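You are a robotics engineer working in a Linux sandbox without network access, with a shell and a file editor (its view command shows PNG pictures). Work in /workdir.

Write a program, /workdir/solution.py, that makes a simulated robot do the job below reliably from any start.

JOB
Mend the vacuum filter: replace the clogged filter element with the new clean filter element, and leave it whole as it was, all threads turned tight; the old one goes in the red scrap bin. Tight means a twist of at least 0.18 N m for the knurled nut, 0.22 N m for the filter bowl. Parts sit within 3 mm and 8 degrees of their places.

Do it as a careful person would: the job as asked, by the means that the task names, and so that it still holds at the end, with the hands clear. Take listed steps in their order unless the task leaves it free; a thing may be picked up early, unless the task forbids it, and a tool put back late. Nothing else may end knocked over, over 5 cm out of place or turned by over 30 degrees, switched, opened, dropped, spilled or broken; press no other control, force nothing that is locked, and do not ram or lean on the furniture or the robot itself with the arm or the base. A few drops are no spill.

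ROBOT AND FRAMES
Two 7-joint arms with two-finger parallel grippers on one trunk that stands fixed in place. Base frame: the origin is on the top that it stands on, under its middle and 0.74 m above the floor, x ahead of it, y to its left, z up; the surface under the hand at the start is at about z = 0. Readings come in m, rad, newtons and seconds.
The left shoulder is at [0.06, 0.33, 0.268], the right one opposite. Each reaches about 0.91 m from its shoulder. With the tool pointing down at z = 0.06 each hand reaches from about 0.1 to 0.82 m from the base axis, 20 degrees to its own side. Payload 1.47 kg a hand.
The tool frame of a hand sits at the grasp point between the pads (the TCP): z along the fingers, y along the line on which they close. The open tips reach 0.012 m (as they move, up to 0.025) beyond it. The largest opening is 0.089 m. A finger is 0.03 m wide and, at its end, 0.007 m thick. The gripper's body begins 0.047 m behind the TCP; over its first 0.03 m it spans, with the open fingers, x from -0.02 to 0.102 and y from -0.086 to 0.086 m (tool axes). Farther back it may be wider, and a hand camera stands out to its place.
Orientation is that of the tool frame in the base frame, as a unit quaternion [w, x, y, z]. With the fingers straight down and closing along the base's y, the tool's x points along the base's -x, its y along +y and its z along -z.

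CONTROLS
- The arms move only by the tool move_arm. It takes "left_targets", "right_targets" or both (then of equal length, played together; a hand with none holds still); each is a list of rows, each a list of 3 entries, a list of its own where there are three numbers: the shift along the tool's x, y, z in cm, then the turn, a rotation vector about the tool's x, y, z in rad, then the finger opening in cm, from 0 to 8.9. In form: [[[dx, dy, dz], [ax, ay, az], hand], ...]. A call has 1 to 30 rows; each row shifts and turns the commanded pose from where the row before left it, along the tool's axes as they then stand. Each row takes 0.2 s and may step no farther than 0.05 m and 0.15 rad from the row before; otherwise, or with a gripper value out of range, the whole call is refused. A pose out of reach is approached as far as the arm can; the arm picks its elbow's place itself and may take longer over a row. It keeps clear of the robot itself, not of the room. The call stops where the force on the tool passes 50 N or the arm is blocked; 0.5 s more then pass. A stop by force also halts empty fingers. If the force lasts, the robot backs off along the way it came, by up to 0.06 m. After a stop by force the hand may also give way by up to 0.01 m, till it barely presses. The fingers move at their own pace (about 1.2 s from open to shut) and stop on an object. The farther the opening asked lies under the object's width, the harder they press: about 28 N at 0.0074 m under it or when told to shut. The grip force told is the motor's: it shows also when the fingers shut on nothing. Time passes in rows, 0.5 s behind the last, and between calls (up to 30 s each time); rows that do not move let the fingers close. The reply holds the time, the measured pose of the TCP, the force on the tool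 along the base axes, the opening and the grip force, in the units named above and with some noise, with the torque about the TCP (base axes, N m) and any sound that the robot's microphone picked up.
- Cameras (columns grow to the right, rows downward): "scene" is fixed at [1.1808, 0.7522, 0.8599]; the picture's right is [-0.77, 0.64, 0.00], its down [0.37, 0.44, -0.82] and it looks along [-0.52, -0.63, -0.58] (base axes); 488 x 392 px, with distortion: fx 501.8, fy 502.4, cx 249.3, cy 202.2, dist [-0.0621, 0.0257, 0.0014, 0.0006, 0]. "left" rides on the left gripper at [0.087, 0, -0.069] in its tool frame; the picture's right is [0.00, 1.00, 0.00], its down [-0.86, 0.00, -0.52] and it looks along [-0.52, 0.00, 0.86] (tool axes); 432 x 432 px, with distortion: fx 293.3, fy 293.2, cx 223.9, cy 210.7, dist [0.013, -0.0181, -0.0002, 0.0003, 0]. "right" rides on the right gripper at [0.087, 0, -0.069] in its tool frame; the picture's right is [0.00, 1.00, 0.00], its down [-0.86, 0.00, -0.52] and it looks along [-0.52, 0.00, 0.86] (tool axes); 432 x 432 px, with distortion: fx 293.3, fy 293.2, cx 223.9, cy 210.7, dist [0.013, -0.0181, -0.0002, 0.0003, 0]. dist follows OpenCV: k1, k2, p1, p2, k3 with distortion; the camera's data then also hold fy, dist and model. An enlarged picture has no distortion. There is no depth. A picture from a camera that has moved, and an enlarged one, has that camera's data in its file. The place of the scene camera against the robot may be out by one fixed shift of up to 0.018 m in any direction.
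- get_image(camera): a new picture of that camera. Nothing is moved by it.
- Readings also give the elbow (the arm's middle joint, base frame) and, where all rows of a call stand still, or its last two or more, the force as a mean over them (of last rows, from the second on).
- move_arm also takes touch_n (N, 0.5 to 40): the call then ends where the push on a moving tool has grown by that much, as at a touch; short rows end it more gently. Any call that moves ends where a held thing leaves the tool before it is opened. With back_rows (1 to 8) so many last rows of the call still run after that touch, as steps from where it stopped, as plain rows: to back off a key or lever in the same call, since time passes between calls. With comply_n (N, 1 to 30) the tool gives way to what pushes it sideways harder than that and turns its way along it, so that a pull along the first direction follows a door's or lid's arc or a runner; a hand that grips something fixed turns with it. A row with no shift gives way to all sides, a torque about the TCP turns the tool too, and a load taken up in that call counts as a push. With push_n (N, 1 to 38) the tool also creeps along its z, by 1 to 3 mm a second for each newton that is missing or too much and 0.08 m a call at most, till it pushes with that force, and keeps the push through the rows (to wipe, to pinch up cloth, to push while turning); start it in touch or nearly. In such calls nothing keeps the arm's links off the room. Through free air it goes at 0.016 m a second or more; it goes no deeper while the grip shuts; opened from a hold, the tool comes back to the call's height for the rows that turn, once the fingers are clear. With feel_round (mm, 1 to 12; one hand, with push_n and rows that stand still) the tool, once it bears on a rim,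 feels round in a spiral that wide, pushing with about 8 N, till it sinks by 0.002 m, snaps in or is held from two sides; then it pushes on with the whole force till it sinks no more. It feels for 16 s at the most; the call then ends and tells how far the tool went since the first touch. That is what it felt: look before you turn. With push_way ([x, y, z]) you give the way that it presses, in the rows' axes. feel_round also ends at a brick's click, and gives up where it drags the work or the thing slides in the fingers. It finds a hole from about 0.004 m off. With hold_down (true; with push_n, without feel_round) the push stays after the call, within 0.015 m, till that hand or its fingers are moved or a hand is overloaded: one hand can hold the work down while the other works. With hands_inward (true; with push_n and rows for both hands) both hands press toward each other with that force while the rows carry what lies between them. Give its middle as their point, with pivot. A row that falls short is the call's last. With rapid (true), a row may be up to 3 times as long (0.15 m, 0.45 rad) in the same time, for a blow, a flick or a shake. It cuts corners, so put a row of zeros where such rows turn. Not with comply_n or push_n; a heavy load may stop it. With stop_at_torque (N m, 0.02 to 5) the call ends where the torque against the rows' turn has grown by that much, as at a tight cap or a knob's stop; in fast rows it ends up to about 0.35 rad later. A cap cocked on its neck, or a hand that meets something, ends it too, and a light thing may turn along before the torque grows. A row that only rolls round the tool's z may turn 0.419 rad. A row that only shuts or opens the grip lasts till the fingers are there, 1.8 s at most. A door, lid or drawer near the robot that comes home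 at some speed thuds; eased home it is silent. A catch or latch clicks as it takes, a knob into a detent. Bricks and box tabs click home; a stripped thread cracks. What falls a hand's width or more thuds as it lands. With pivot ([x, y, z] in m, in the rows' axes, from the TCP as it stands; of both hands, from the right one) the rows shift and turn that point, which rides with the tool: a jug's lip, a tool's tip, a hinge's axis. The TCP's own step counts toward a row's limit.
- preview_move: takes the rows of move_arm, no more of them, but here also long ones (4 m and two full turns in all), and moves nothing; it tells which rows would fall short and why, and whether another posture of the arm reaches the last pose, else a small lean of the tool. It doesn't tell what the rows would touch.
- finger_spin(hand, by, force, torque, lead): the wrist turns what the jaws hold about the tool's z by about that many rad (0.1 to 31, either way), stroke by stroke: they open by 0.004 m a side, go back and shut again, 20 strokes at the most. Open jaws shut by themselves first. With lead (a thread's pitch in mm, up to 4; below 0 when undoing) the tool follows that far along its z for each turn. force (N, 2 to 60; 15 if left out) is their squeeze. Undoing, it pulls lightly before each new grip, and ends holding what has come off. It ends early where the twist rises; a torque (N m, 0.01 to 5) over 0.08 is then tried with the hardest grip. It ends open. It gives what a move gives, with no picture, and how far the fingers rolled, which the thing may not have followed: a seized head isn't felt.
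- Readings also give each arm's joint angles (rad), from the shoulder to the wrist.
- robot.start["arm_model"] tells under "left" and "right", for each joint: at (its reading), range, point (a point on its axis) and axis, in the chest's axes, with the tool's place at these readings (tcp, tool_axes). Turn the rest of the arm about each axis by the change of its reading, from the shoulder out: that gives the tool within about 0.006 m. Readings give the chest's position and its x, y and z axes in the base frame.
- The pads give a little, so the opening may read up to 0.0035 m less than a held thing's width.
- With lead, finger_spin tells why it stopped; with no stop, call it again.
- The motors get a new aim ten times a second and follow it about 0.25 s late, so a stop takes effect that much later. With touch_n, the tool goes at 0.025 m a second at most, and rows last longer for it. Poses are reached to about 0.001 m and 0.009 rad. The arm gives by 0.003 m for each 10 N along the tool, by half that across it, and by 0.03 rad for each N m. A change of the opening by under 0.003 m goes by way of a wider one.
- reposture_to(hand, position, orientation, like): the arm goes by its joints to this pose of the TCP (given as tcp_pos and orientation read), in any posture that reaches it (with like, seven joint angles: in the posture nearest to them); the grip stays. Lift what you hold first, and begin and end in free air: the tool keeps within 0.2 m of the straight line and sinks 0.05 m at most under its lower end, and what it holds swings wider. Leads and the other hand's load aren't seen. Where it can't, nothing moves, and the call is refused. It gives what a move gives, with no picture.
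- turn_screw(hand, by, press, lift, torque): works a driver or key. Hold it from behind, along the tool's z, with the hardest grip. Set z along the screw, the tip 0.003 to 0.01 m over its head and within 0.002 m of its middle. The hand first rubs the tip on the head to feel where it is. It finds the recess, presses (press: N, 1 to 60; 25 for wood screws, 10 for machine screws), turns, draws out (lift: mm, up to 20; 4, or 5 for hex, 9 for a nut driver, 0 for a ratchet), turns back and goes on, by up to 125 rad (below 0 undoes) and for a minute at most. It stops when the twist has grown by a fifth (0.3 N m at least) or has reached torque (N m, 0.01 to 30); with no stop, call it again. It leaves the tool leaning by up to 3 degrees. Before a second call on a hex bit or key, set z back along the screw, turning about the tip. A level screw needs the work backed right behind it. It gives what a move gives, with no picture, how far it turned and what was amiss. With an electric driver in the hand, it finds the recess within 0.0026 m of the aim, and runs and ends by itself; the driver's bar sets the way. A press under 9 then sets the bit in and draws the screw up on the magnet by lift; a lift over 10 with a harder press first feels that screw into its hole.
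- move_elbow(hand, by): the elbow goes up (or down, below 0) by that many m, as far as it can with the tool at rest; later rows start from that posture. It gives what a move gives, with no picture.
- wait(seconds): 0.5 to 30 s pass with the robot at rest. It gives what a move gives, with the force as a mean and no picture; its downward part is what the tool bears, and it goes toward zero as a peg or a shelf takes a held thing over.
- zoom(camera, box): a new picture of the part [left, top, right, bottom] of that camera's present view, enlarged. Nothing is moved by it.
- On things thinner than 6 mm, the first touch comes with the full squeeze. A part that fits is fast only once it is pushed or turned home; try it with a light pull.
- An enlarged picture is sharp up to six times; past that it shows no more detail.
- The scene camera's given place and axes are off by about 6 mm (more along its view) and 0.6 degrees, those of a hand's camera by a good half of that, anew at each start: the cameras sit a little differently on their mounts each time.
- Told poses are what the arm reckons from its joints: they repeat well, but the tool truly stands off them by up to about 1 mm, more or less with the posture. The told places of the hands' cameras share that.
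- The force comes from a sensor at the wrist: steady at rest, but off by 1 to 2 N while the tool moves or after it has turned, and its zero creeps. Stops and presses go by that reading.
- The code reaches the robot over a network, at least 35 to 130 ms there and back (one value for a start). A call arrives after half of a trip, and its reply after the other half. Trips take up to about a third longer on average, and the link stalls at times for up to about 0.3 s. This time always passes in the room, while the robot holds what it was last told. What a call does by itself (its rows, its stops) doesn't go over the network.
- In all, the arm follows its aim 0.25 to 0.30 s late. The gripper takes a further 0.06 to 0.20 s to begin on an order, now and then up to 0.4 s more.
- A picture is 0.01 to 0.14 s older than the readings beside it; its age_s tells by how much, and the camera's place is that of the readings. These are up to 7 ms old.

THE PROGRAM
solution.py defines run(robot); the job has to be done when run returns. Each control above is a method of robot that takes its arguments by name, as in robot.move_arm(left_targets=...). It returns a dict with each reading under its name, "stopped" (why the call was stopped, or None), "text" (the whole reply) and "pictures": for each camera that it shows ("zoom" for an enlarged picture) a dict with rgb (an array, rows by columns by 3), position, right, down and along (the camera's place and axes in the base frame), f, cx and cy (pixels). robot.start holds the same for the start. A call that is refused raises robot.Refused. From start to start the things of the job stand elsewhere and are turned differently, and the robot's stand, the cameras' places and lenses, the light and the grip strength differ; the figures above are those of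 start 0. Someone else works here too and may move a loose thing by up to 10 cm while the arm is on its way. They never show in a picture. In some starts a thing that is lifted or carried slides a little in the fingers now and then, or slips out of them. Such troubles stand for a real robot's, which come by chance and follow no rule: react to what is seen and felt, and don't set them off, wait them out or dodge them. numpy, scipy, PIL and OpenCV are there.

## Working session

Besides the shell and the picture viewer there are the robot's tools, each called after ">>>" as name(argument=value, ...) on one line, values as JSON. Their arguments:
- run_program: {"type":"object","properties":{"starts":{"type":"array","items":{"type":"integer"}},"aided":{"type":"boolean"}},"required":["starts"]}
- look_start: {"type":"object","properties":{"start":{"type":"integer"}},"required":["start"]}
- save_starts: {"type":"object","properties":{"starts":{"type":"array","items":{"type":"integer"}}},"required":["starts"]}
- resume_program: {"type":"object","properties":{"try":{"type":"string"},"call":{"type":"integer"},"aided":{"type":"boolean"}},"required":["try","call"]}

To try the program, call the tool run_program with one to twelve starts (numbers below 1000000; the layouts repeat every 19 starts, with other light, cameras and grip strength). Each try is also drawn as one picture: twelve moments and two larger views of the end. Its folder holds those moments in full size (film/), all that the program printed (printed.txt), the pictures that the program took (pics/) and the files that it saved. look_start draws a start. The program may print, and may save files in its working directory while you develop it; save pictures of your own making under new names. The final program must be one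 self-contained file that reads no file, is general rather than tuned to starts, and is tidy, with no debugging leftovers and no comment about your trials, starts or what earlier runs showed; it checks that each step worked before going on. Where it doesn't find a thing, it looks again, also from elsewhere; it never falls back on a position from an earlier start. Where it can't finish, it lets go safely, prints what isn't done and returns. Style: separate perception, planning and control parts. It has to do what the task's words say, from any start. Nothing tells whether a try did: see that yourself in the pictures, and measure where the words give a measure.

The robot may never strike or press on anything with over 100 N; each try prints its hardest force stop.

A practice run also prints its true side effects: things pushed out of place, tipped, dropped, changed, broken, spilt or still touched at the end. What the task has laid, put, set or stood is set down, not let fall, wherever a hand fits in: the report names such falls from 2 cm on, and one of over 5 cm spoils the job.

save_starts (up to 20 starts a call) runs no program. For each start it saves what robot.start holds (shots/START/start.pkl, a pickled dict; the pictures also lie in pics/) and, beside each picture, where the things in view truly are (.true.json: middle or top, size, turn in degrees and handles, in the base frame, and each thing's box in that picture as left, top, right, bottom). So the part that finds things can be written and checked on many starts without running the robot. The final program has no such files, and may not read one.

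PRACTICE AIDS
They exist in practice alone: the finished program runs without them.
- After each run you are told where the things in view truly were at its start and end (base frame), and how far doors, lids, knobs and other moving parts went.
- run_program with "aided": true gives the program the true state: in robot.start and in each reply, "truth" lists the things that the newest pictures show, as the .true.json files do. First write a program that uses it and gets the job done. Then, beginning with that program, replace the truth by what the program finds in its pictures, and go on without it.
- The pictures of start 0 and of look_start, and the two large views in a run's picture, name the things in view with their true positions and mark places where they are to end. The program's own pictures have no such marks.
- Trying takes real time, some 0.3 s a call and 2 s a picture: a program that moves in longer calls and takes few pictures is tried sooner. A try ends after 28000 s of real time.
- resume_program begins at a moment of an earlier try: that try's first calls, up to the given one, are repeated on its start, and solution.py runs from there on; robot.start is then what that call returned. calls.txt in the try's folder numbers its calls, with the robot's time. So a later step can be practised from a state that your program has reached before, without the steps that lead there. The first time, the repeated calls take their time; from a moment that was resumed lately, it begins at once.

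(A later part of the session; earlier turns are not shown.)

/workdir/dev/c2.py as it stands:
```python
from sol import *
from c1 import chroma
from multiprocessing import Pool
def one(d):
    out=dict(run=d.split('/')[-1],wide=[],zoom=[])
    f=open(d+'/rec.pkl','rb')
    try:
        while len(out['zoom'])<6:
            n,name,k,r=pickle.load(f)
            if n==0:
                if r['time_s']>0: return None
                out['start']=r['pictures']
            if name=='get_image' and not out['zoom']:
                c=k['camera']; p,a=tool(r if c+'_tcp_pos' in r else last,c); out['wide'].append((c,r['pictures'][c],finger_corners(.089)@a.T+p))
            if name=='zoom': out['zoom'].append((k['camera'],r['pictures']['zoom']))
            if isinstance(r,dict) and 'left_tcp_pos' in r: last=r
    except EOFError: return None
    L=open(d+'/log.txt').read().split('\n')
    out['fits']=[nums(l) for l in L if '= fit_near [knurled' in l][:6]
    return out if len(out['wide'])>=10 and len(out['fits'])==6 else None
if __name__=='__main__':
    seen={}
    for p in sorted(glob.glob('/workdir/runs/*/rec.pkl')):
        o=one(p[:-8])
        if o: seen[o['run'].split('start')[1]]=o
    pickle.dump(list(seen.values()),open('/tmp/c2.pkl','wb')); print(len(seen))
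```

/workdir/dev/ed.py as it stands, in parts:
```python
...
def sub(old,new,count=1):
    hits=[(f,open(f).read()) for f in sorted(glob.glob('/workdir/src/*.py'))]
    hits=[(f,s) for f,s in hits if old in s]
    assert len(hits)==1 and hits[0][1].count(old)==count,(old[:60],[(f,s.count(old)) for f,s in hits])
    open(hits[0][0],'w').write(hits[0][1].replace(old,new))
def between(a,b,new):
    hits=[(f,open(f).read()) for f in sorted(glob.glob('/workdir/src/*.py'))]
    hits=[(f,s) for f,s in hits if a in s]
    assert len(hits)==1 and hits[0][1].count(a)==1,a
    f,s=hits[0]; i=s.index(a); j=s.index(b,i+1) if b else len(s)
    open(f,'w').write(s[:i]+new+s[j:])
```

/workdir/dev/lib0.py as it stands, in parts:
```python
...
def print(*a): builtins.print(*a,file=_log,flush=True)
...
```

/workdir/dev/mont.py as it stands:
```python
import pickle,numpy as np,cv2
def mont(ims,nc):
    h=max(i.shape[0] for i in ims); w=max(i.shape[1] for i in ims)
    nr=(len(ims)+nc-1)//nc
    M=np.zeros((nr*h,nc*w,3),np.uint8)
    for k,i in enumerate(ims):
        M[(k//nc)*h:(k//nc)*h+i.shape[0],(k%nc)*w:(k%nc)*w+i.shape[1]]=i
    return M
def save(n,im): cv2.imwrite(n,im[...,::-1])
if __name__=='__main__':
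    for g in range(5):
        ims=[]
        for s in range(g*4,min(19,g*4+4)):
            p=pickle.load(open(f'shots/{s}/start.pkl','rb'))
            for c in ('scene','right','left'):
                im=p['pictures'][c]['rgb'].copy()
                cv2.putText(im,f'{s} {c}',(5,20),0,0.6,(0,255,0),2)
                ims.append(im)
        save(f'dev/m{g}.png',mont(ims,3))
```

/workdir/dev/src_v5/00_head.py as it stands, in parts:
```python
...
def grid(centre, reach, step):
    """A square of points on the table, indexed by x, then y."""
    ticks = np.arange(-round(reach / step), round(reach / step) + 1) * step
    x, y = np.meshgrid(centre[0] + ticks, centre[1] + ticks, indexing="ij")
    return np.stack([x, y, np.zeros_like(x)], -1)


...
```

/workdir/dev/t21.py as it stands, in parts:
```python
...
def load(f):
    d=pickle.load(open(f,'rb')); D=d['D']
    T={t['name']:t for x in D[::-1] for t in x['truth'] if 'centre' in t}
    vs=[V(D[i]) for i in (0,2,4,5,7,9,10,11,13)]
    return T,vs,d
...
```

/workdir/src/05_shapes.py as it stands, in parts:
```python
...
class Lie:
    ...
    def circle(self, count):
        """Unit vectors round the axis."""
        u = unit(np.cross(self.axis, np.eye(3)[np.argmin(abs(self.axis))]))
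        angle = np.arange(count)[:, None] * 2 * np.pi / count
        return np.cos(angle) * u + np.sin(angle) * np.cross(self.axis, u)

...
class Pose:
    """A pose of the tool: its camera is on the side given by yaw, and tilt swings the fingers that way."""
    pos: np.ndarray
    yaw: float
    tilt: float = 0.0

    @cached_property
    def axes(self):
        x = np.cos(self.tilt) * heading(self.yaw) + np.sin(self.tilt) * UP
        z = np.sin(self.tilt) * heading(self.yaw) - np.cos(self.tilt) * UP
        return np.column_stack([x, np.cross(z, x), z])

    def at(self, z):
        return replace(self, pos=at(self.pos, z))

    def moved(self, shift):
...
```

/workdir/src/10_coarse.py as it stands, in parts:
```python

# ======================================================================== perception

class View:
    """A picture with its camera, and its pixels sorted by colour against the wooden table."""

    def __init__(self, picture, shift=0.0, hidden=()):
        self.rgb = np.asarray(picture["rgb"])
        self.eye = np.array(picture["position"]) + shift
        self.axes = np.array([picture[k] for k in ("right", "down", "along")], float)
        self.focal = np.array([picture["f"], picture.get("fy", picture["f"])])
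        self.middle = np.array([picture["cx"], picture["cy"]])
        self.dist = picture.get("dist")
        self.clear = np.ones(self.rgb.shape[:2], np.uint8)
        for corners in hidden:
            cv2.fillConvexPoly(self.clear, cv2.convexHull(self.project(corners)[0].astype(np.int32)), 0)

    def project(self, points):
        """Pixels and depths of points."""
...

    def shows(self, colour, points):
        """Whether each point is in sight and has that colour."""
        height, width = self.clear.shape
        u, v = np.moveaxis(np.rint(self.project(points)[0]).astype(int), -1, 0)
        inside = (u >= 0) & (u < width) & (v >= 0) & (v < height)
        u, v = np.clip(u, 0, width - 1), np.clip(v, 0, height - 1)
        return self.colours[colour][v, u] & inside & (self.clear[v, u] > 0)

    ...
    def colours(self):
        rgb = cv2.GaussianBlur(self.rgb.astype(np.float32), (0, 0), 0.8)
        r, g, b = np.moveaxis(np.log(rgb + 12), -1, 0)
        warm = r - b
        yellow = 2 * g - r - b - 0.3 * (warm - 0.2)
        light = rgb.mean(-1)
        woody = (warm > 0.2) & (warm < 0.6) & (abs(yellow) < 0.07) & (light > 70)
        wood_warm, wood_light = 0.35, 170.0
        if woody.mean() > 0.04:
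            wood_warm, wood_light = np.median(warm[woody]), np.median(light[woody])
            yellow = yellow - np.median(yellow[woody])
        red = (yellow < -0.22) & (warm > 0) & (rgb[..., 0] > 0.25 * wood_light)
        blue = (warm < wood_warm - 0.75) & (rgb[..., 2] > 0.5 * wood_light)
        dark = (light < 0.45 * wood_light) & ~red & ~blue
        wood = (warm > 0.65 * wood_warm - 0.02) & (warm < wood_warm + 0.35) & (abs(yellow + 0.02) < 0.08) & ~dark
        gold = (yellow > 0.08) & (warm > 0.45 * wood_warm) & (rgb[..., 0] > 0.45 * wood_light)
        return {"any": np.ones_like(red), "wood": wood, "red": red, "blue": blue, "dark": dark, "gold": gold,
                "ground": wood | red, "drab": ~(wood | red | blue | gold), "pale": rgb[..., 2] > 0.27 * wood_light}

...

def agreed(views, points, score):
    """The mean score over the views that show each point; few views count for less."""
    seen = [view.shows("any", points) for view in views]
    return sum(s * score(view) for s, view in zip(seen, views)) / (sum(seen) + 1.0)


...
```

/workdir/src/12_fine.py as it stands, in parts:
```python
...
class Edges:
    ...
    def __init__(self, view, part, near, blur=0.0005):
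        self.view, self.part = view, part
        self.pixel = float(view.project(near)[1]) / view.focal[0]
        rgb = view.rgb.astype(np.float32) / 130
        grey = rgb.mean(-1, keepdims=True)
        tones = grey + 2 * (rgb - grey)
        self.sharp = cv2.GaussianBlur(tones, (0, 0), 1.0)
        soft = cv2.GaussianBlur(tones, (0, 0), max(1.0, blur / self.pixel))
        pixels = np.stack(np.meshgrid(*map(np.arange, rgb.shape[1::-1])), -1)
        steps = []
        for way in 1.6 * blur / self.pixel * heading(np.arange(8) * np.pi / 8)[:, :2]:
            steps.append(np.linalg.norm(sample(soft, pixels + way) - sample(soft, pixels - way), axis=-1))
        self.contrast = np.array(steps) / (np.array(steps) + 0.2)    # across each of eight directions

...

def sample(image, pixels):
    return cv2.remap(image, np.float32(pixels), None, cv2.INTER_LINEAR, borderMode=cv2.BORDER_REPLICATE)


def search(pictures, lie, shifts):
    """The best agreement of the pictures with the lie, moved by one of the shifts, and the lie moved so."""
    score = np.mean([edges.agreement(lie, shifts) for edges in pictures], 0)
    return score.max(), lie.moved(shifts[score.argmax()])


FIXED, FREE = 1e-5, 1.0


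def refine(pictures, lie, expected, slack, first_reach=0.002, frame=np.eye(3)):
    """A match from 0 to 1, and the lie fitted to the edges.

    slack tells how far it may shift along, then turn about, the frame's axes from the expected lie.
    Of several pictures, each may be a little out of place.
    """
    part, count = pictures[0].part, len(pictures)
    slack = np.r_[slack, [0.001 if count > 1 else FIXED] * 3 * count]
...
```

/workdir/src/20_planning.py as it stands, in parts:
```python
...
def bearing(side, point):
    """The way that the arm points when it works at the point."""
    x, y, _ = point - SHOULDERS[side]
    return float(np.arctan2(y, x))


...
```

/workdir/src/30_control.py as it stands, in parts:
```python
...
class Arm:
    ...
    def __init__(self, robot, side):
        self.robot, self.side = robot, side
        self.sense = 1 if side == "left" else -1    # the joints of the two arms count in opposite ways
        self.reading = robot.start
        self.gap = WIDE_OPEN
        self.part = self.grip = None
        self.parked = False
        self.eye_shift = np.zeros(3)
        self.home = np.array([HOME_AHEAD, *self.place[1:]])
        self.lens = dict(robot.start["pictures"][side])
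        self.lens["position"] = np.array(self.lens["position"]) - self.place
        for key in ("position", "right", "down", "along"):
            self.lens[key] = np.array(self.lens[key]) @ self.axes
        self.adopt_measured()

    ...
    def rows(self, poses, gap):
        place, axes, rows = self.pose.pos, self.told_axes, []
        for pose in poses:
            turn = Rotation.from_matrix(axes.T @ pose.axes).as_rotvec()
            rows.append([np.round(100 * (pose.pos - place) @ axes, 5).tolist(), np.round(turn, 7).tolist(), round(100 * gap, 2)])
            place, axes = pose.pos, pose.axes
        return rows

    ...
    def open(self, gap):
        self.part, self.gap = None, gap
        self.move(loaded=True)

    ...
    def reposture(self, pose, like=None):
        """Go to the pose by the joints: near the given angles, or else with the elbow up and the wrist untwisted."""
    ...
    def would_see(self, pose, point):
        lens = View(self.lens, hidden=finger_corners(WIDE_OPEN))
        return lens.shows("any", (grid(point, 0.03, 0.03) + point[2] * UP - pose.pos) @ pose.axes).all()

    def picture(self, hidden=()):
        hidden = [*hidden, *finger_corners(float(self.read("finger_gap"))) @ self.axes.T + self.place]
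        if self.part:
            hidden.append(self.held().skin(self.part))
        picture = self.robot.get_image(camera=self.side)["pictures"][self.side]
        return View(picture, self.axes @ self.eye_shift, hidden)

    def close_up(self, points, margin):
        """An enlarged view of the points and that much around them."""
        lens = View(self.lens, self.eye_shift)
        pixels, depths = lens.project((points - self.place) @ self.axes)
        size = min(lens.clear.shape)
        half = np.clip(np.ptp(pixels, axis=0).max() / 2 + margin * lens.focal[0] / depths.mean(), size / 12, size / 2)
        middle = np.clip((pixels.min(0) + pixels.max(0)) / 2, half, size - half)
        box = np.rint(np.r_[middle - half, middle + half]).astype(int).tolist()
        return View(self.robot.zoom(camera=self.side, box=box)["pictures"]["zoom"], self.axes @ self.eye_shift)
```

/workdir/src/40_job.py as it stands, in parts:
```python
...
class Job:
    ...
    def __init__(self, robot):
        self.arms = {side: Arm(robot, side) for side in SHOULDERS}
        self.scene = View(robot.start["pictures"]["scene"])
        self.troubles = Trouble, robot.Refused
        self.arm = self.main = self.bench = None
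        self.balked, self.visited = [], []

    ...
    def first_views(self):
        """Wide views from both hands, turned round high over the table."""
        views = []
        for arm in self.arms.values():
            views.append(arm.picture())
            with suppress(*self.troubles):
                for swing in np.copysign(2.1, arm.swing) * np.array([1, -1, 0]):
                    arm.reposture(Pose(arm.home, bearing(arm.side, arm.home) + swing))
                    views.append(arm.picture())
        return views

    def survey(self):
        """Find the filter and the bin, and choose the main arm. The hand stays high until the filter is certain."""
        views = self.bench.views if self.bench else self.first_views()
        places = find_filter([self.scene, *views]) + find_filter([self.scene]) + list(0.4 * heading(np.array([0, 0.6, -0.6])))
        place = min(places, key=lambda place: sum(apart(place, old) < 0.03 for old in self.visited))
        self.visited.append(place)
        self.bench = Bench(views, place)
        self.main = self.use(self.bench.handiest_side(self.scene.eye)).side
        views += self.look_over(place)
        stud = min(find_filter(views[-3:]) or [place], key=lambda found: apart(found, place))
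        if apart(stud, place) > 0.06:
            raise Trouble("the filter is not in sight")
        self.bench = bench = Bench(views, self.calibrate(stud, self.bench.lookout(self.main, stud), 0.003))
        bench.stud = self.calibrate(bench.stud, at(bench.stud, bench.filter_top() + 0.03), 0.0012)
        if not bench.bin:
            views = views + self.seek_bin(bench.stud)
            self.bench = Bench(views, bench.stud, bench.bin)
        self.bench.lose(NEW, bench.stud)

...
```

```bash
cd /workdir/dev && cp -r ../src src_v6 && sed -i "s/len(out\['wide'\])>=10/len(out['wide'])>=6/" c2.py && python3 c2.py && cat ed.py && cat > c4.py <<'E'
from sol import *
D=pickle.load(open('/tmp/c2.pkl','rb'))
def wood(views,centre,reach,tol=.04):
    points=grid(centre,reach,0.02)
    logs=np.concatenate([np.log(sample(cv2.blur(v.rgb,(3,3)),v.project(points)[0])[v.shows('any',points)]+12.0) for v in views])
    t=logs-0.9*logs.mean(1,keepdims=True)
    alike=np.linalg.norm(t[:,None]-t,axis=-1)<tol
    k=alike.sum(1).argmax(); far=np.linalg.norm(t-t[k],axis=-1)>.12
    m=np.median(logs[alike[k]],0); w=m[0]-m[2]
    return w,2*m[1]-m[0]-m[2]-.3*(w-.2),np.exp(m).mean()-12,alike[k].mean(),alike[far].mean(1).max()/alike[k].mean() if far.any() else 0,*(np.exp(m)-12)
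for centre,reach in (((.3,0),.25),((.25,0),.2),((.3,.05),.2),((.2,.05),.2)):
    print(centre,reach)
    for c in('left','right','scene'):
        A=np.array([wood([View(o['start']['scene'])] if c=='scene' else [View(p,0,h) for cc,p,h in o['wide'] if cc==c][:4],centre,reach) for o in D if c=='scene' or sum(cc==c for cc,_,_ in o['wide'])>=3])
        print(' ',c,len(A),'min',A.min(0)[:4],'max',A.max(0)[:5],'med',np.median(A,0)[[0,1,5,6,7]])
E
python3 c4.py
```

```text
79
import glob
def sub(old,new,count=1):
    hits=[(f,open(f).read()) for f in sorted(glob.glob('/workdir/src/*.py'))]
    hits=[(f,s) for f,s in hits if old in s]
    assert len(hits)==1 and hits[0][1].count(old)==count,(old[:60],[(f,s.count(old)) for f,s in hits])
    open(hits[0][0],'w').write(hits[0][1].replace(old,new))
def between(a,b,new):
    hits=[(f,open(f).read()) for f in sorted(glob.glob('/workdir/src/*.py'))]
    hits=[(f,s) for f,s in hits if a in s]
    assert len(hits)==1 and hits[0][1].count(a)==1,a
    f,s=hits[0]; i=s.index(a); j=s.index(b,i+1) if b else len(s)
    open(f,'w').write(s[:i]+new+s[j:])
(0.3, 0) 0.25
  left 79 min [ -0.021  -0.171 125.833   0.321] max [  0.581   0.055 211.666   0.85    0.748] med [  0.329  -0.009 187.499 160.    131.   ]
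  right 79 min [  0.099  -0.088 117.      0.318] max [  0.492   0.052 211.333   0.815   0.878] med [  0.312  -0.009 186.    161.    130.   ]
  scene 79 min [ -0.118  -0.123 108.      0.33 ] max [  0.475   0.193 247.      0.835   0.659] med [  0.33   -0.005 180.    154.    126.   ]
(0.25, 0) 0.2
  left 79 min [ -0.018  -0.186 122.333   0.319] max [  0.566   0.056 213.666   0.881   0.816] med [  0.323  -0.011 188.    161.    132.   ]
  right 79 min [  0.207  -0.087 119.667   0.316] max [  0.49    0.05  182.5     0.856   0.566] med [  0.31   -0.009 186.    161.    132.499]
  scene 79 min [ -0.121  -0.115 108.667   0.308] max [  0.48    0.196 248.333   0.896   0.803] med [  0.33   -0.002 180.    154.    126.   ]
(0.3, 0.05) 0.2
  left 79 min [ -0.019  -0.176 124.      0.315] max [  0.57    0.05  208.      0.906   0.954] med [  0.329  -0.008 188.    161.    131.   ]
  right 79 min [  0.099  -0.091 117.667   0.294] max [  0.498   0.052 211.      0.874   0.891] med [  0.308  -0.009 187.    161.    134.   ]
  scene 79 min [ -0.121  -0.117 108.      0.297] max [  0.474   0.188 242.667   0.927   0.901] med [  0.333  -0.004 182.    156.    126.   ]
(0.2, 0.05) 0.2
  left 79 min [ -0.024  -0.179 122.333   0.245] max [  0.567   0.056 202.      0.962   0.956] med [  0.326  -0.008 188.    161.    133.   ]
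  right 79 min [  0.196  -0.09  122.      0.328] max [  0.501   0.043 183.667   0.918   0.271] med [  0.308  -0.007 186.    159.    132.   ]
  scene 79 min [ -0.111  -0.127 108.      0.209] max [  0.474   0.183 228.667   0.916   0.891] med [  0.329  -0.002 180.    155.    126.   ]
```

>>> save_starts(starts=[5000,5001,5002,5003,5004,5005,5006,5007,5008,5009,5010,5011,5012,5013,5014,5015,5016,5017,5018,5019])

```text
shots/5000: start.pkl, pics/000_scene.true.json, pics/000_right.true.json, pics/000_left.true.json
shots/5001: start.pkl, pics/000_scene.true.json, pics/000_right.true.json, pics/000_left.true.json
shots/5002: start.pkl, pics/000_scene.true.json, pics/000_right.true.json, pics/000_left.true.json
shots/5003: start.pkl, pics/000_scene.true.json, pics/000_right.true.json, pics/000_left.true.json
shots/5004: start.pkl, pics/000_scene.true.json, pics/000_right.true.json, pics/000_left.true.json
shots/5005: start.pkl, pics/000_scene.true.json, pics/000_right.true.json, pics/000_left.true.json
shots/5006: start.pkl, pics/000_scene.true.json, pics/000_right.true.json, pics/000_left.true.json
shots/5007: start.pkl, pics/000_scene.true.json, pics/000_right.true.json, pics/000_left.true.json
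shots/5008: start.pkl, pics/000_scene.true.json, pics/000_right.true.json, pics/000_left.true.json
shots/5009: start.pkl, pics/000_scene.true.json, pics/000_right.true.json, pics/000_left.true.json
shots/5010: start.pkl, pics/000_scene.true.json, pics/000_right.true.json, pics/000_left.true.json
shots/5011: start.pkl, pics/000_scene.true.json, pics/000_right.true.json, pics/000_left.true.json
shots/5012: start.pkl, pics/000_scene.true.json, pics/000_right.true.json, pics/000_left.true.json
shots/5013: start.pkl, pics/000_scene.true.json, pics/000_right.true.json, pics/000_left.true.json
shots/5014: start.pkl, pics/000_scene.true.json, pics/000_right.true.json, pics/000_left.true.json
shots/5015: start.pkl, pics/000_scene.true.json, pics/000_right.true.json, pics/000_left.true.json
shots/5016: start.pkl, pics/000_scene.true.json, pics/000_right.true.json, pics/000_left.true.json
shots/5017: start.pkl, pics/000_scene.true.json, pics/000_right.true.json, pics/000_left.true.json
shots/5018: start.pkl, pics/000_scene.true.json, pics/000_right.true.json, pics/000_left.true.json
shots/5019: start.pkl, pics/000_scene.true.json, pics/000_right.true.json, pics/000_left.true.json
```

>>> save_starts(starts=[5020,5021,5022,5023,5024,5025,5026,5027,5028,5029,5030,5031,5032,5033,5034,5035,5036,5037,5038,5039])

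```text
shots/5020: start.pkl, pics/000_scene.true.json, pics/000_right.true.json, pics/000_left.true.json
shots/5021: start.pkl, pics/000_scene.true.json, pics/000_right.true.json, pics/000_left.true.json
shots/5022: start.pkl, pics/000_scene.true.json, pics/000_right.true.json, pics/000_left.true.json
shots/5023: start.pkl, pics/000_scene.true.json, pics/000_right.true.json, pics/000_left.true.json
shots/5024: start.pkl, pics/000_scene.true.json, pics/000_right.true.json, pics/000_left.true.json
shots/5025: start.pkl, pics/000_scene.true.json, pics/000_right.true.json, pics/000_left.true.json
shots/5026: start.pkl, pics/000_scene.true.json, pics/000_right.true.json, pics/000_left.true.json
shots/5027: start.pkl, pics/000_scene.true.json, pics/000_right.true.json, pics/000_left.true.json
shots/5028: start.pkl, pics/000_scene.true.json, pics/000_right.true.json, pics/000_left.true.json
shots/5029: start.pkl, pics/000_scene.true.json, pics/000_right.true.json, pics/000_left.true.json
shots/5030: start.pkl, pics/000_scene.true.json, pics/000_right.true.json, pics/000_left.true.json
shots/5031: start.pkl, pics/000_scene.true.json, pics/000_right.true.json, pics/000_left.true.json
shots/5032: start.pkl, pics/000_scene.true.json, pics/000_right.true.json, pics/000_left.true.json
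shots/5033: start.pkl, pics/000_scene.true.json, pics/000_right.true.json, pics/000_left.true.json
shots/5034: start.pkl, pics/000_scene.true.json, pics/000_right.true.json, pics/000_left.true.json
shots/5035: start.pkl, pics/000_scene.true.json, pics/000_right.true.json, pics/000_left.true.json
shots/5036: start.pkl, pics/000_scene.true.json, pics/000_right.true.json, pics/000_left.true.json
shots/5037: start.pkl, pics/000_scene.true.json, pics/000_right.true.json, pics/000_left.true.json
shots/5038: start.pkl, pics/000_scene.true.json, pics/000_right.true.json, pics/000_left.true.json
shots/5039: start.pkl, pics/000_scene.true.json, pics/000_right.true.json, pics/000_left.true.json
```

>>> save_starts(starts=[5040,5041,5042,5043,5044,5045,5046,5047,5048,5049,5050,5051,5052,5053,5054,5055,5056,5057,5058,5059])

```text
shots/5040: start.pkl, pics/000_scene.true.json, pics/000_right.true.json, pics/000_left.true.json
shots/5041: start.pkl, pics/000_scene.true.json, pics/000_right.true.json, pics/000_left.true.json
shots/5042: start.pkl, pics/000_scene.true.json, pics/000_right.true.json, pics/000_left.true.json
shots/5043: start.pkl, pics/000_scene.true.json, pics/000_right.true.json, pics/000_left.true.json
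shots/5044: start.pkl, pics/000_scene.true.json, pics/000_right.true.json, pics/000_left.true.json
shots/5045: start.pkl, pics/000_scene.true.json, pics/000_right.true.json, pics/000_left.true.json
shots/5046: start.pkl, pics/000_scene.true.json, pics/000_right.true.json, pics/000_left.true.json
shots/5047: start.pkl, pics/000_scene.true.json, pics/000_right.true.json, pics/000_left.true.json
shots/5048: start.pkl, pics/000_scene.true.json, pics/000_right.true.json, pics/000_left.true.json
shots/5049: start.pkl, pics/000_scene.true.json, pics/000_right.true.json, pics/000_left.true.json
shots/5050: start.pkl, pics/000_scene.true.json, pics/000_right.true.json, pics/000_left.true.json
shots/5051: start.pkl, pics/000_scene.true.json, pics/000_right.true.json, pics/000_left.true.json
shots/5052: start.pkl, pics/000_scene.true.json, pics/000_right.true.json, pics/000_left.true.json
shots/5053: start.pkl, pics/000_scene.true.json, pics/000_right.true.json, pics/000_left.true.json
shots/5054: start.pkl, pics/000_scene.true.json, pics/000_right.true.json, pics/000_left.true.json
shots/5055: start.pkl, pics/000_scene.true.json, pics/000_right.true.json, pics/000_left.true.json
shots/5056: start.pkl, pics/000_scene.true.json, pics/000_right.true.json, pics/000_left.true.json
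shots/5057: start.pkl, pics/000_scene.true.json, pics/000_right.true.json, pics/000_left.true.json
shots/5058: start.pkl, pics/000_scene.true.json, pics/000_right.true.json, pics/000_left.true.json
shots/5059: start.pkl, pics/000_scene.true.json, pics/000_right.true.json, pics/000_left.true.json
```

>>> save_starts(starts=[5060,5061,5062,5063,5064,5065,5066,5067,5068,5069,5070,5071,5072,5073,5074,5075,5076,5077,5078,5079])

```text
shots/5060: start.pkl, pics/000_scene.true.json, pics/000_right.true.json, pics/000_left.true.json
shots/5061: start.pkl, pics/000_scene.true.json, pics/000_right.true.json, pics/000_left.true.json
shots/5062: start.pkl, pics/000_scene.true.json, pics/000_right.true.json, pics/000_left.true.json
shots/5063: start.pkl, pics/000_scene.true.json, pics/000_right.true.json, pics/000_left.true.json
shots/5064: start.pkl, pics/000_scene.true.json, pics/000_right.true.json, pics/000_left.true.json
shots/5065: start.pkl, pics/000_scene.true.json, pics/000_right.true.json, pics/000_left.true.json
shots/5066: start.pkl, pics/000_scene.true.json, pics/000_right.true.json, pics/000_left.true.json
shots/5067: start.pkl, pics/000_scene.true.json, pics/000_right.true.json, pics/000_left.true.json
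shots/5068: start.pkl, pics/000_scene.true.json, pics/000_right.true.json, pics/000_left.true.json
shots/5069: start.pkl, pics/000_scene.true.json, pics/000_right.true.json, pics/000_left.true.json
shots/5070: start.pkl, pics/000_scene.true.json, pics/000_right.true.json, pics/000_left.true.json
shots/5071: start.pkl, pics/000_scene.true.json, pics/000_right.true.json, pics/000_left.true.json
shots/5072: start.pkl, pics/000_scene.true.json, pics/000_right.true.json, pics/000_left.true.json
shots/5073: start.pkl, pics/000_scene.true.json, pics/000_right.true.json, pics/000_left.true.json
shots/5074: start.pkl, pics/000_scene.true.json, pics/000_right.true.json, pics/000_left.true.json
shots/5075: start.pkl, pics/000_scene.true.json, pics/000_right.true.json, pics/000_left.true.json
shots/5076: start.pkl, pics/000_scene.true.json, pics/000_right.true.json, pics/000_left.true.json
shots/5077: start.pkl, pics/000_scene.true.json, pics/000_right.true.json, pics/000_left.true.json
shots/5078: start.pkl, pics/000_scene.true.json, pics/000_right.true.json, pics/000_left.true.json
shots/5079: start.pkl, pics/000_scene.true.json, pics/000_right.true.json, pics/000_left.true.json
```

>>> save_starts(starts=[5080,5081,5082,5083,5084,5085,5086,5087,5088,5089,5090,5091,5092,5093,5094,5095,5096,5097,5098,5099])

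```text
shots/5080: start.pkl, pics/000_scene.true.json, pics/000_right.true.json, pics/000_left.true.json
shots/5081: start.pkl, pics/000_scene.true.json, pics/000_right.true.json, pics/000_left.true.json
shots/5082: start.pkl, pics/000_scene.true.json, pics/000_right.true.json, pics/000_left.true.json
shots/5083: start.pkl, pics/000_scene.true.json, pics/000_right.true.json, pics/000_left.true.json
shots/5084: start.pkl, pics/000_scene.true.json, pics/000_right.true.json, pics/000_left.true.json
shots/5085: start.pkl, pics/000_scene.true.json, pics/000_right.true.json, pics/000_left.true.json
shots/5086: start.pkl, pics/000_scene.true.json, pics/000_right.true.json, pics/000_left.true.json
shots/5087: start.pkl, pics/000_scene.true.json, pics/000_right.true.json, pics/000_left.true.json
shots/5088: start.pkl, pics/000_scene.true.json, pics/000_right.true.json, pics/000_left.true.json
shots/5089: start.pkl, pics/000_scene.true.json, pics/000_right.true.json, pics/000_left.true.json
shots/5090: start.pkl, pics/000_scene.true.json, pics/000_right.true.json, pics/000_left.true.json
shots/5091: start.pkl, pics/000_scene.true.json, pics/000_right.true.json, pics/000_left.true.json
shots/5092: start.pkl, pics/000_scene.true.json, pics/000_right.true.json, pics/000_left.true.json
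shots/5093: start.pkl, pics/000_scene.true.json, pics/000_right.true.json, pics/000_left.true.json
shots/5094: start.pkl, pics/000_scene.true.json, pics/000_right.true.json, pics/000_left.true.json
shots/5095: start.pkl, pics/000_scene.true.json, pics/000_right.true.json, pics/000_left.true.json
shots/5096: start.pkl, pics/000_scene.true.json, pics/000_right.true.json, pics/000_left.true.json
shots/5097: start.pkl, pics/000_scene.true.json, pics/000_right.true.json, pics/000_left.true.json
shots/5098: start.pkl, pics/000_scene.true.json, pics/000_right.true.json, pics/000_left.true.json
shots/5099: start.pkl, pics/000_scene.true.json, pics/000_right.true.json, pics/000_left.true.json
```

>>> save_starts(starts=[5100,5101,5102,5103,5104,5105,5106,5107,5108,5109,5110,5111,5112,5113,5114,5115,5116,5117,5118,5119])

```text
shots/5100: start.pkl, pics/000_scene.true.json, pics/000_right.true.json, pics/000_left.true.json
shots/5101: start.pkl, pics/000_scene.true.json, pics/000_right.true.json, pics/000_left.true.json
shots/5102: start.pkl, pics/000_scene.true.json, pics/000_right.true.json, pics/000_left.true.json
shots/5103: start.pkl, pics/000_scene.true.json, pics/000_right.true.json, pics/000_left.true.json
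shots/5104: start.pkl, pics/000_scene.true.json, pics/000_right.true.json, pics/000_left.true.json
shots/5105: start.pkl, pics/000_scene.true.json, pics/000_right.true.json, pics/000_left.true.json
shots/5106: start.pkl, pics/000_scene.true.json, pics/000_right.true.json, pics/000_left.true.json
shots/5107: start.pkl, pics/000_scene.true.json, pics/000_right.true.json, pics/000_left.true.json
shots/5108: start.pkl, pics/000_scene.true.json, pics/000_right.true.json, pics/000_left.true.json
shots/5109: start.pkl, pics/000_scene.true.json, pics/000_right.true.json, pics/000_left.true.json
shots/5110: start.pkl, pics/000_scene.true.json, pics/000_right.true.json, pics/000_left.true.json
shots/5111: start.pkl, pics/000_scene.true.json, pics/000_right.true.json, pics/000_left.true.json
shots/5112: start.pkl, pics/000_scene.true.json, pics/000_right.true.json, pics/000_left.true.json
shots/5113: start.pkl, pics/000_scene.true.json, pics/000_right.true.json, pics/000_left.true.json
shots/5114: start.pkl, pics/000_scene.true.json, pics/000_right.true.json, pics/000_left.true.json
shots/5115: start.pkl, pics/000_scene.true.json, pics/000_right.true.json, pics/000_left.true.json
shots/5116: start.pkl, pics/000_scene.true.json, pics/000_right.true.json, pics/000_left.true.json
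shots/5117: start.pkl, pics/000_scene.true.json, pics/000_right.true.json, pics/000_left.true.json
shots/5118: start.pkl, pics/000_scene.true.json, pics/000_right.true.json, pics/000_left.true.json
shots/5119: start.pkl, pics/000_scene.true.json, pics/000_right.true.json, pics/000_left.true.json
```

```bash
cd /workdir/dev && cat > c5.py <<'E'
from sol import *
def stats(rgb):
    rgb=np.asarray(rgb); logs=np.log(cv2.blur(rgb,(3,3))[::10,::10].reshape(-1,3)+12.0)
    t=logs-0.9*logs.mean(1,keepdims=True)
    alike=np.linalg.norm(t[:,None]-t,axis=-1)<.04
    k=(alike.mean(1)*np.exp(10*(logs[:,1]-logs[:,2]))*(alike.mean(1)>.04)).argmax()
    m=np.median(logs[alike[k]],0); w=m[0]-m[2]
    g=rgb.astype(np.float32).mean(-1); hp=g-cv2.GaussianBlur(g,(0,0),1.5)
    gr=lambda g:np.hypot(*np.gradient(g)); a=gr(g); b=gr(cv2.GaussianBlur(g,(0,0),2)); top=b>np.percentile(b,99.5)
    return w,2*m[1]-m[0]-m[2]-.3*(w-.2),np.exp(m).mean()-12,np.median(abs(hp)),np.percentile(a[top]/b[top],80)
if __name__=='__main__':
    R=[]
    for p in sorted(glob.glob('/workdir/shots/5???/start.pkl')):
        r=pickle.load(open(p,'rb'))
        for c in('left','right','scene'): R.append((int(p.split('/')[-2]),c,stats(r['pictures'][c]['rgb'])))
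    pickle.dump(R,open('/tmp/c5.pkl','wb'))
    for cams in (('left','right'),('scene',)):
        Q=[r for r in R if r[1] in cams]; A=np.array([r[2] for r in Q]); print(cams,'median',np.median(A,0))
        for j,n in enumerate(['warm','yellow','light','noise','sharp']):
            o=np.argsort(A[:,j]); print(' ',n,' '.join(f'{Q[i][0]}{Q[i][1][0]}:{A[i,j]:.2f}' for i in [*o[:4],*o[-4:]]))
E
python3 c5.py
```

```text
('left', 'right') median [  0.352  -0.002 151.5     1.022   2.575]
  warm 5108l:-0.02 5046r:0.18 5093r:0.18 5117l:0.20 5080r:0.50 5025l:0.50 5008l:0.51 5044l:0.53
  yellow 5044l:-0.11 5008l:-0.10 5012l:-0.09 5116l:-0.08 5003l:0.06 5038r:0.07 5046r:0.12 5108l:0.18
  light 5021l:112.00 5080l:114.67 5076l:115.67 5062l:116.67 5032l:196.00 5013l:207.33 5003l:210.00 5034l:210.00
  noise 5061r:0.49 5080l:0.55 5118r:0.57 5007r:0.57 5040l:1.89 5056r:1.92 5018r:1.93 5046r:1.99
  sharp 5051r:1.85 5073l:1.86 5062l:1.87 5064r:1.87 5028r:3.45 5018r:3.46 5008r:3.54 5084r:3.63
('scene',) median [  0.349  -0.004 156.833   1.155   2.925]
  warm 5046s:0.20 5007s:0.23 5093s:0.23 5016s:0.23 5000s:0.45 5113s:0.49 5066s:0.50 5081s:0.59
  yellow 5081s:-0.12 5021s:-0.07 5000s:-0.06 5103s:-0.05 5060s:0.05 5004s:0.06 5030s:0.07 5093s:0.08
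  light 5076s:99.00 5037s:107.00 5005s:121.33 5012s:128.00 5048s:184.33 5029s:187.33 5032s:189.33 5013s:197.33
  noise 5068s:0.78 5009s:0.80 5095s:0.83 5073s:0.85 5050s:2.02 5013s:2.04 5058s:2.06 5096s:2.09
  sharp 5115s:2.44 5074s:2.46 5103s:2.48 5073s:2.49 5011s:3.53 5043s:3.55 5075s:3.56 5022s:3.58
```

```bash
cd /workdir/dev && cat > e46.py <<'E'
from ed import *
sub('''    def __init__(self, picture, shift=0.0, hidden=()):
        self.rgb = np.asarray(picture["rgb"])
''','''    def __init__(self, picture, shift=0.0, hidden=(), gains=1.0):
        self.rgb = np.float32(np.asarray(picture["rgb"]) * gains)
''')
between('    def shows(self, colour, points):','    @cached_property\n    def colours','''    def within(self, mask, points):
        """Whether each point is in sight and on the mask."""
        height, width = self.clear.shape
        u, v = np.moveaxis(np.rint(self.project(points)[0]).astype(int), -1, 0)
        inside = (u >= 0) & (u < width) & (v >= 0) & (v < height)
        u, v = np.clip(u, 0, width - 1), np.clip(v, 0, height - 1)
        return inside & (mask[v, u] * self.clear[v, u] > 0)

    def sees(self, points):
        return self.within(self.clear, points)

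    def shows(self, colour, points):
        return self.within(self.colours[colour], points)

''')
sub('cv2.GaussianBlur(self.rgb.astype(np.float32), (0, 0), 0.8)','cv2.GaussianBlur(self.rgb, (0, 0), 0.8)')
sub('''{"any": np.ones_like(red), "wood": wood, "red": red, "blue": blue, "dark": dark, "gold": gold,
                "ground": wood | red, "drab"''','''{"wood": wood, "red": red, "blue": blue, "dark": dark, "gold": gold, "ground": wood | red,
                "drab"''')
sub('view.shows("any", points)','view.sees(points)')
sub('lens.shows("any", (grid','lens.sees((grid')
sub('view.rgb.astype(np.float32) / 130','view.rgb / 130')
sub('''def sample(image, pixels):
    return cv2.remap(image, np.float32(pixels), None, cv2.INTER_LINEAR, borderMode=cv2.BORDER_REPLICATE)


''','')
sub('''def agreed(views, points, score):''','''def sample(image, pixels):
    return cv2.remap(image, np.float32(pixels), None, cv2.INTER_LINEAR, borderMode=cv2.BORDER_REPLICATE)


def balance(views):
    """Take the colour cast out of one camera's views, and give the gains for that. The common warm colour is wood."""
    table = grid((0.25, 0.0), 0.2, 0.02)
    seen = [sample(cv2.blur(view.rgb, (3, 3)), view.project(table)[0])[view.sees(table)] for view in views]
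    colours = np.vstack([WOOD, *seen])
    colours = colours[colours.min(1) > 30]
    tints = np.log(colours) - 0.9 * np.log(colours).mean(1, keepdims=True)
    alike = np.linalg.norm(tints[:, None] - tints, axis=-1) < 0.045
    wood = np.median(colours[alike[np.argmax(alike.sum(1) * (colours[:, 1] / colours[:, 2]) ** 6)]], 0)
    gains = WOOD / WOOD.mean() * wood.mean() / wood
    for view in views:
        view.rgb *= gains
    return gains


def agreed(views, points, score):''')
sub('''# ======================================================================== perception

''','''# ======================================================================== perception

WOOD = np.array([188.0, 160.0, 130.0])   # the table's colour to a camera without a cast


''')
sub('self.eye_shift = np.zeros(3)','self.eye_shift, self.gains = np.zeros(3), np.ones(3)')
sub('return View(picture, self.axes @ self.eye_shift, hidden)','return View(picture, self.axes @ self.eye_shift, hidden, self.gains)')
sub('''        return View(self.robot.zoom(camera=self.side, box=box)["pictures"]["zoom"], self.axes @ self.eye_shift)''',
'''        picture = self.robot.zoom(camera=self.side, box=box)["pictures"]["zoom"]
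        return View(picture, self.axes @ self.eye_shift, gains=self.gains)''')
sub('''        self.scene = View(robot.start["pictures"]["scene"])
''','''        self.scene = View(robot.start["pictures"]["scene"])
        balance([self.scene])
''')
between('''        views = []
        for arm in self.arms.values():''','    def survey','''        views = []
        for arm in self.arms.values():
            own = [arm.picture()]
            with suppress(*self.troubles):
                for swing in np.copysign(2.1, arm.swing) * np.array([1, -1, 0]):
                    arm.reposture(Pose(arm.home, bearing(arm.side, arm.home) + swing))
                    own.append(arm.picture())
            arm.gains = arm.gains * balance(own)
            views += own
        return views

''')
E
python3 e46.py && cat > c6.py <<'E'
from sol import *
D=pickle.load(open('/tmp/c2.pkl','rb'))
def info(views,pw=6):
    table = grid((0.25, 0.0), 0.2, 0.02)
    seen = [sample(cv2.blur(view.rgb, (3, 3)), view.project(table)[0])[view.sees(table)] for view in views]
    colours = np.vstack([WOOD, *seen]); colours = colours[colours.min(1) > 30]
    tints = np.log(colours) - 0.9 * np.log(colours).mean(1, keepdims=True)
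    d=np.linalg.norm(tints[:, None] - tints, axis=-1); alike = d < 0.045
    s=alike.sum(1) * (colours[:, 1] / colours[:, 2]) ** pw; k=s.argmax(); far=d[k]>.14; y=colours[:,1]/colours[:,2]>colours[k,1]/colours[k,2]
    return len(colours),np.max(s[far&y],initial=0)/s[k],np.max(s[far&~y],initial=0)/s[k]
S_=[pickle.load(open(p,'rb'))['pictures']['scene'] for p in sorted(glob.glob('/workdir/shots/*/start.pkl'))]
for c in('left','right','scene'):
    sets=[[View(p)] for p in S_+[o['start']['scene'] for o in D]] if c=='scene' else [[View(p,0,h) for cc,p,h in o['wide'] if cc==c][:4] for o in D]
    for pw in (6,8,10):
        A=np.array([info(v,pw) for v in sets]); print(c,pw,'n min',A[:,0].min(),'yellower rival',np.sort(A[:,1])[-3:],'paler rival',np.sort(A[:,2])[-3:])
    G=np.array([balance(v) for v in sets]); print('  gains',G.min(0),np.median(G,0),G.max(0))
E
python3 c6.py
```

```text
left 6 n min 78.0 yellower rival [0.308 0.499 0.773] paler rival [0.484 0.841 0.873]
left 8 n min 78.0 yellower rival [0.39  0.455 0.874] paler rival [0.542 0.579 0.924]
left 10 n min 78.0 yellower rival [0.321 0.625 0.673] paler rival [0.383 0.654 0.656]
  gains [0.883 0.987 0.801] [1.003 1.004 0.995] [1.185 1.06  1.139]
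right 6 n min 460.0 yellower rival [0.102 0.173 0.353] paler rival [0.105 0.13  0.187]
right 8 n min 460.0 yellower rival [0.158 0.178 0.222] paler rival [0.089 0.128 0.597]
right 10 n min 460.0 yellower rival [0.279 0.384 0.395] paler rival [0.061 0.088 0.127]
  gains [0.93  0.985 0.923] [1.007 1.005 0.98 ] [1.063 1.029 1.094]
scene 6 n min 72.0 yellower rival [0.124 0.129 0.174] paler rival [0.433 0.504 0.602]
scene 8 n min 72.0 yellower rival [0.201 0.209 0.21 ] paler rival [0.268 0.312 0.359]
scene 10 n min 72.0 yellower rival [0.361 0.431 0.448] paler rival [0.162 0.19  0.215]
  gains [0.891 0.954 0.863] [1.003 1.001 0.996] [1.177 1.037 1.155]
```

```bash
cd /workdir/dev && cat > c7.py <<'E'
from sol import *
D=pickle.load(open('/tmp/c2.pkl','rb'))
def info(views,centre,reach,step,pw):
    table = grid(centre,reach,step)
    seen = [sample(cv2.blur(view.rgb, (3, 3)), view.project(table)[0])[view.sees(table)] for view in views]
    colours = np.vstack([WOOD, *seen]); colours = colours[colours.min(1) > 30]
    tints = np.log(colours) - 0.9 * np.log(colours).mean(1, keepdims=True)
    d=np.linalg.norm(tints[:, None] - tints, axis=-1); alike = d < 0.045
    s=alike.sum(1) * (colours[:, 1] / colours[:, 2]) ** pw; k=s.argmax(); far=d[k]>.14; y=colours[:,1]/colours[:,2]>colours[k,1]/colours[k,2]
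    return len(colours),np.max(s[far&y],initial=0)/s[k],np.max(s[far&~y],initial=0)/s[k]
S_=[(p.split('/')[-2],pickle.load(open(p,'rb'))['pictures']['scene']) for p in sorted(glob.glob('/workdir/shots/*/start.pkl'))]
for c in('left','right','scene'):
    sets=[(n,[View(p)]) for n,p in S_+[(o['run'],o['start']['scene']) for o in D]] if c=='scene' else [(o['run'],[View(p,0,h) for cc,p,h in o['wide'] if cc==c][:4]) for o in D]
    for a in (((.25,0),.2,.02,8),((.3,0),.3,.025,8),((.3,0),.4,.03,8)):
        A=np.array([info(v,*a) for _,v in sets]); print(c,a,'n',A[:,0].min(),*[[f'{sets[i][0][-3:]}:{A[i,j]:.2f}' for i in np.argsort(A[:,j])[-2:]] for j in(1,2)])
E
python3 c7.py
```

```text
left ((0.25, 0), 0.2, 0.02, 8) n 78.0 ['254:0.45', '121:0.87'] ['292:0.58', '140:0.92']
left ((0.3, 0), 0.3, 0.025, 8) n 203.0 ['292:0.60', '121:0.72'] ['292:0.65', '140:0.75']
left ((0.3, 0), 0.4, 0.03, 8) n 336.0 ['121:0.88', '140:0.99'] ['216:0.57', '273:0.60']
right ((0.25, 0), 0.2, 0.02, 8) n 460.0 ['254:0.18', '237:0.22'] ['293:0.13', '121:0.60']
right ((0.3, 0), 0.3, 0.025, 8) n 755.0 ['232:0.57', '257:0.61'] ['289:0.56', '136:0.86']
right ((0.3, 0), 0.4, 0.03, 8) n 816.0 ['250:0.90', '121:0.91'] ['212:0.86', '246:0.96']
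scene ((0.25, 0), 0.2, 0.02, 8) n 72.0 ['066:0.21', '026:0.21'] ['140:0.31', '084:0.36']
scene ((0.3, 0), 0.3, 0.025, 8) n 214.0 ['061:0.65', '118:0.68'] ['292:0.35', '084:0.48']
scene ((0.3, 0), 0.4, 0.03, 8) n 267.0 ['004:0.86', '215:0.88'] ['216:0.47', '046:0.71']
```

```bash
cd /workdir/dev && sed -i 's/colours\[:, 2\]) \*\* 6/colours[:, 2]) ** 8/' ../src/10_coarse.py && cat > c8.py <<'E'
from sol import *
from PIL import Image
D=pickle.load(open('/tmp/c2.pkl','rb')); rows=[]
for o in D:
    if o['run'][-3:] in('292','140','294'):
        V=[View(p,0,h) for cc,p,h in o['wide'] if cc=='left'][:4]; print(o['run'],balance(V)); ims=[]
        for v in V:
            im=np.uint8(np.clip(v.rgb,0,255)); t=grid((.25,0),.2,.02)
            for u,w in v.project(t)[0][v.sees(t)]: cv2.circle(im,(int(u),int(w)),1,(0,255,0),-1)
            ims.append(cv2.resize(im,(300,300)))
        rows.append(np.hstack(ims+[0*ims[0]]*(4-len(ims))))
Image.fromarray(np.vstack(rows)).save('/tmp/m.png')
E
python3 c8.py
```

```text
022_start140 [1.039 1.013 0.934]
039_start292 [1.013 1.005 0.976]
039_start294 [0.882 1.059 1.143]
```

View /tmp/m.png

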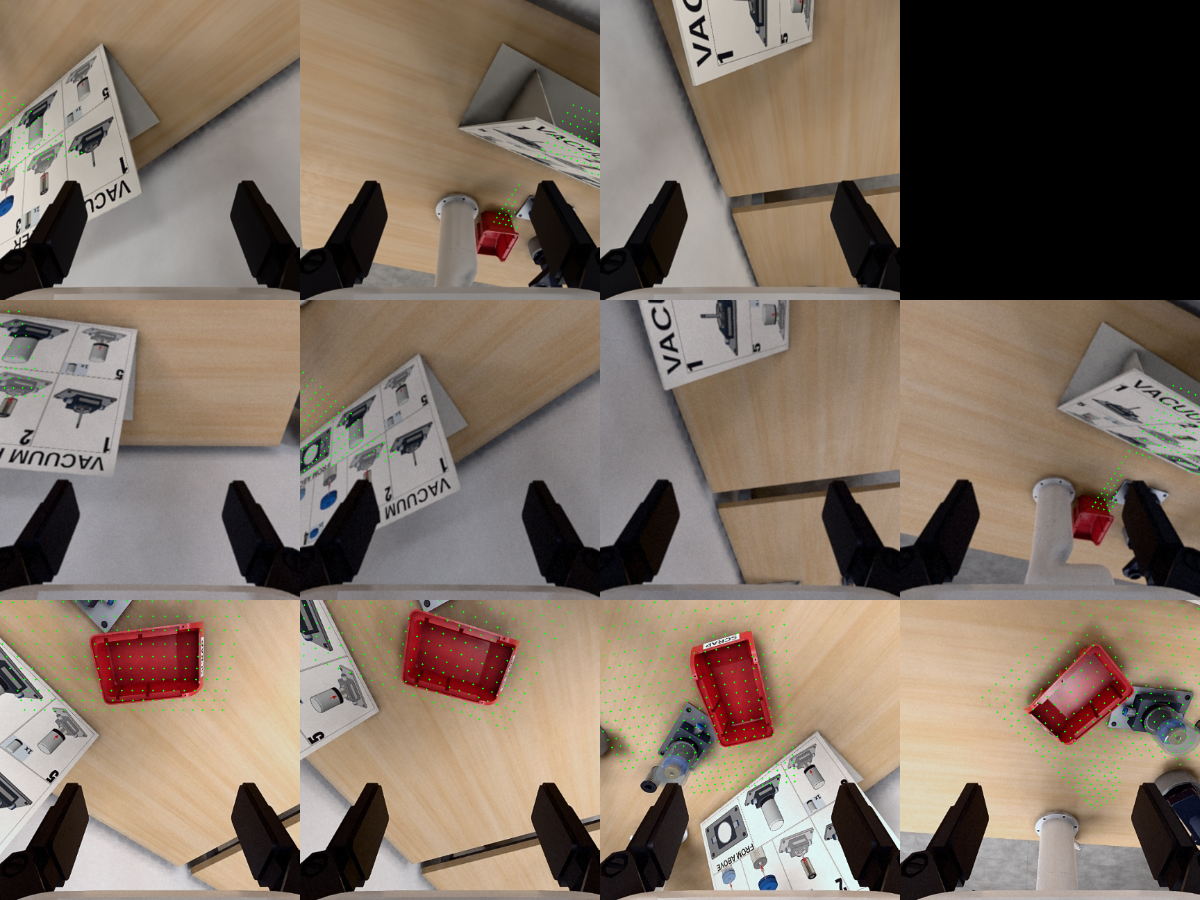

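```bash
cd /workdir/dev && cat > c9.py <<'E'
from sol import *
D=pickle.load(open('/tmp/c2.pkl','rb'))
def info(views,pw,tol):
    colours = np.vstack([cv2.resize(v.rgb,(20,20),interpolation=cv2.INTER_AREA).reshape(-1,3) for v in views]); colours = colours[colours.min(1) > 50]
    tints = np.log(colours) - 0.9 * np.log(colours).mean(1, keepdims=True)
    d=np.linalg.norm(tints[:, None] - tints, axis=-1); alike = d < tol
    s=alike.sum(1) * (colours[:, 1] / colours[:, 2]) ** pw; k=s.argmax(); far=d[k]>.14; y=colours[:,1]/colours[:,2]>colours[k,1]/colours[k,2]
    wood=np.median(colours[alike[k]],0); g=WOOD / WOOD.mean() * wood.mean() / wood
    r,gg,b=np.log(colours*g+12).T; w=r-b; ye=2*gg-r-b-.3*(w-.2); m=(w>.2)&(w<.6)&(abs(ye)<.07)
    return np.max(s[far&y],initial=0)/s[k],np.max(s[far&~y],initial=0)/s[k],np.median(w[m]),np.median(ye[m]),m.mean(),*g
S_=[(p.split('/')[-2],pickle.load(open(p,'rb'))['pictures']) for p in sorted(glob.glob('/workdir/shots/*/start.pkl'))]
for c in('left','right','scene','single'):
    if c=='scene': sets=[(n,[View(p[c])]) for n,p in S_+[(o['run'],o['start']) for o in D]]
    elif c=='single': sets=[(n,[View(p[k])]) for n,p in S_ for k in('left','right')]
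    else: sets=[(o['run'],[View(p,0,h) for cc,p,h in o['wide'] if cc==c][:4]) for o in D]
    for a in ((8,.045),(11,.045),(14,.045)):
        A=np.array([info(v,*a) for _,v in sets]); print(c,a,*[[f'{sets[i][0][-3:]}:{A[i,j]:.2f}' for i in np.argsort(A[:,j])[-2:]] for j in(0,1)],A[:,2:5].min(0),A[:,2:4].max(0),np.median(A[:,5:],0),'gR max',np.sort(A[:,5])[-3:])
E
python3 c9.py
```

```text
left (8, 0.045) ['273:0.09', '254:0.11'] ['273:0.24', '231:0.25'] [ 0.317 -0.012  0.423] [0.353 0.009] [0.996 1.004 1.001] gR max [1.055 1.058 1.071]
left (11, 0.045) ['246:0.14', '254:0.16'] ['292:0.13', '231:0.14'] [ 0.308 -0.007  0.423] [0.346 0.009] [0.994 1.004 1.003] gR max [1.055 1.058 1.069]
left (14, 0.045) ['246:0.42', '266:0.48'] ['292:0.07', '231:0.07'] [ 0.295 -0.009  0.421] [0.346 0.009] [0.992 1.004 1.007] gR max [1.055 1.057 1.069]
right (8, 0.045) ['209:0.16', '208:0.18'] ['237:0.40', '275:0.45'] [ 0.319 -0.01   0.318] [0.346 0.005] [1.001 1.003 0.991] gR max [1.047 1.052 1.055]
right (11, 0.045) ['208:0.54', '276:0.55'] ['237:0.21', '275:0.25'] [ 0.285 -0.015  0.318] [0.341 0.006] [1.    1.003 0.996] gR max [1.045 1.053 1.053]
right (14, 0.045) ['265:0.98', '228:1.00'] ['246:0.60', '275:0.63'] [ 0.285 -0.015  0.001] [0.34  0.007] [0.997 1.002 1.003] gR max [1.044 1.053 1.053]
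scene (8, 0.045) ['265:0.59', '084:0.60'] ['234:0.50', '002:0.63'] [ 0.293 -0.014  0.208] [0.357 0.021] [0.999 1.001 1.   ] gR max [1.076 1.079 1.172]
scene (11, 0.045) ['070:0.82', '304:0.95'] ['229:0.94', '036:0.98'] [ 0.274 -0.032  0.003] [0.357 0.021] [0.997 1.    1.005] gR max [1.076 1.078 1.172]
scene (14, 0.045) ['112:0.82', '13:0.97'] ['054:0.86', '111:0.97'] [ 0.274 -0.032  0.003] [0.357 0.021] [0.993 1.    1.011] gR max [1.076 1.078 1.166]
single (8, 0.045) ['086:0.39', '9:0.60'] ['082:0.71', '025:0.73'] [ 0.296 -0.017  0.16 ] [0.357 0.02 ] [0.997 1.    1.003] gR max [1.09  1.103 1.221]
single (11, 0.045) ['072:0.65', '077:0.75'] ['086:0.56', '044:0.85'] [ 0.296 -0.017  0.003] [0.352 0.02 ] [0.996 0.999 1.005] gR max [1.085 1.102 1.221]
single (14, 0.045) ['081:0.79', '001:0.82'] ['006:0.78', '072:0.87'] [ 0.266 -0.017  0.003] [0.348 0.02 ] [0.992 0.999 1.009] gR max [1.085 1.102 1.221]
```

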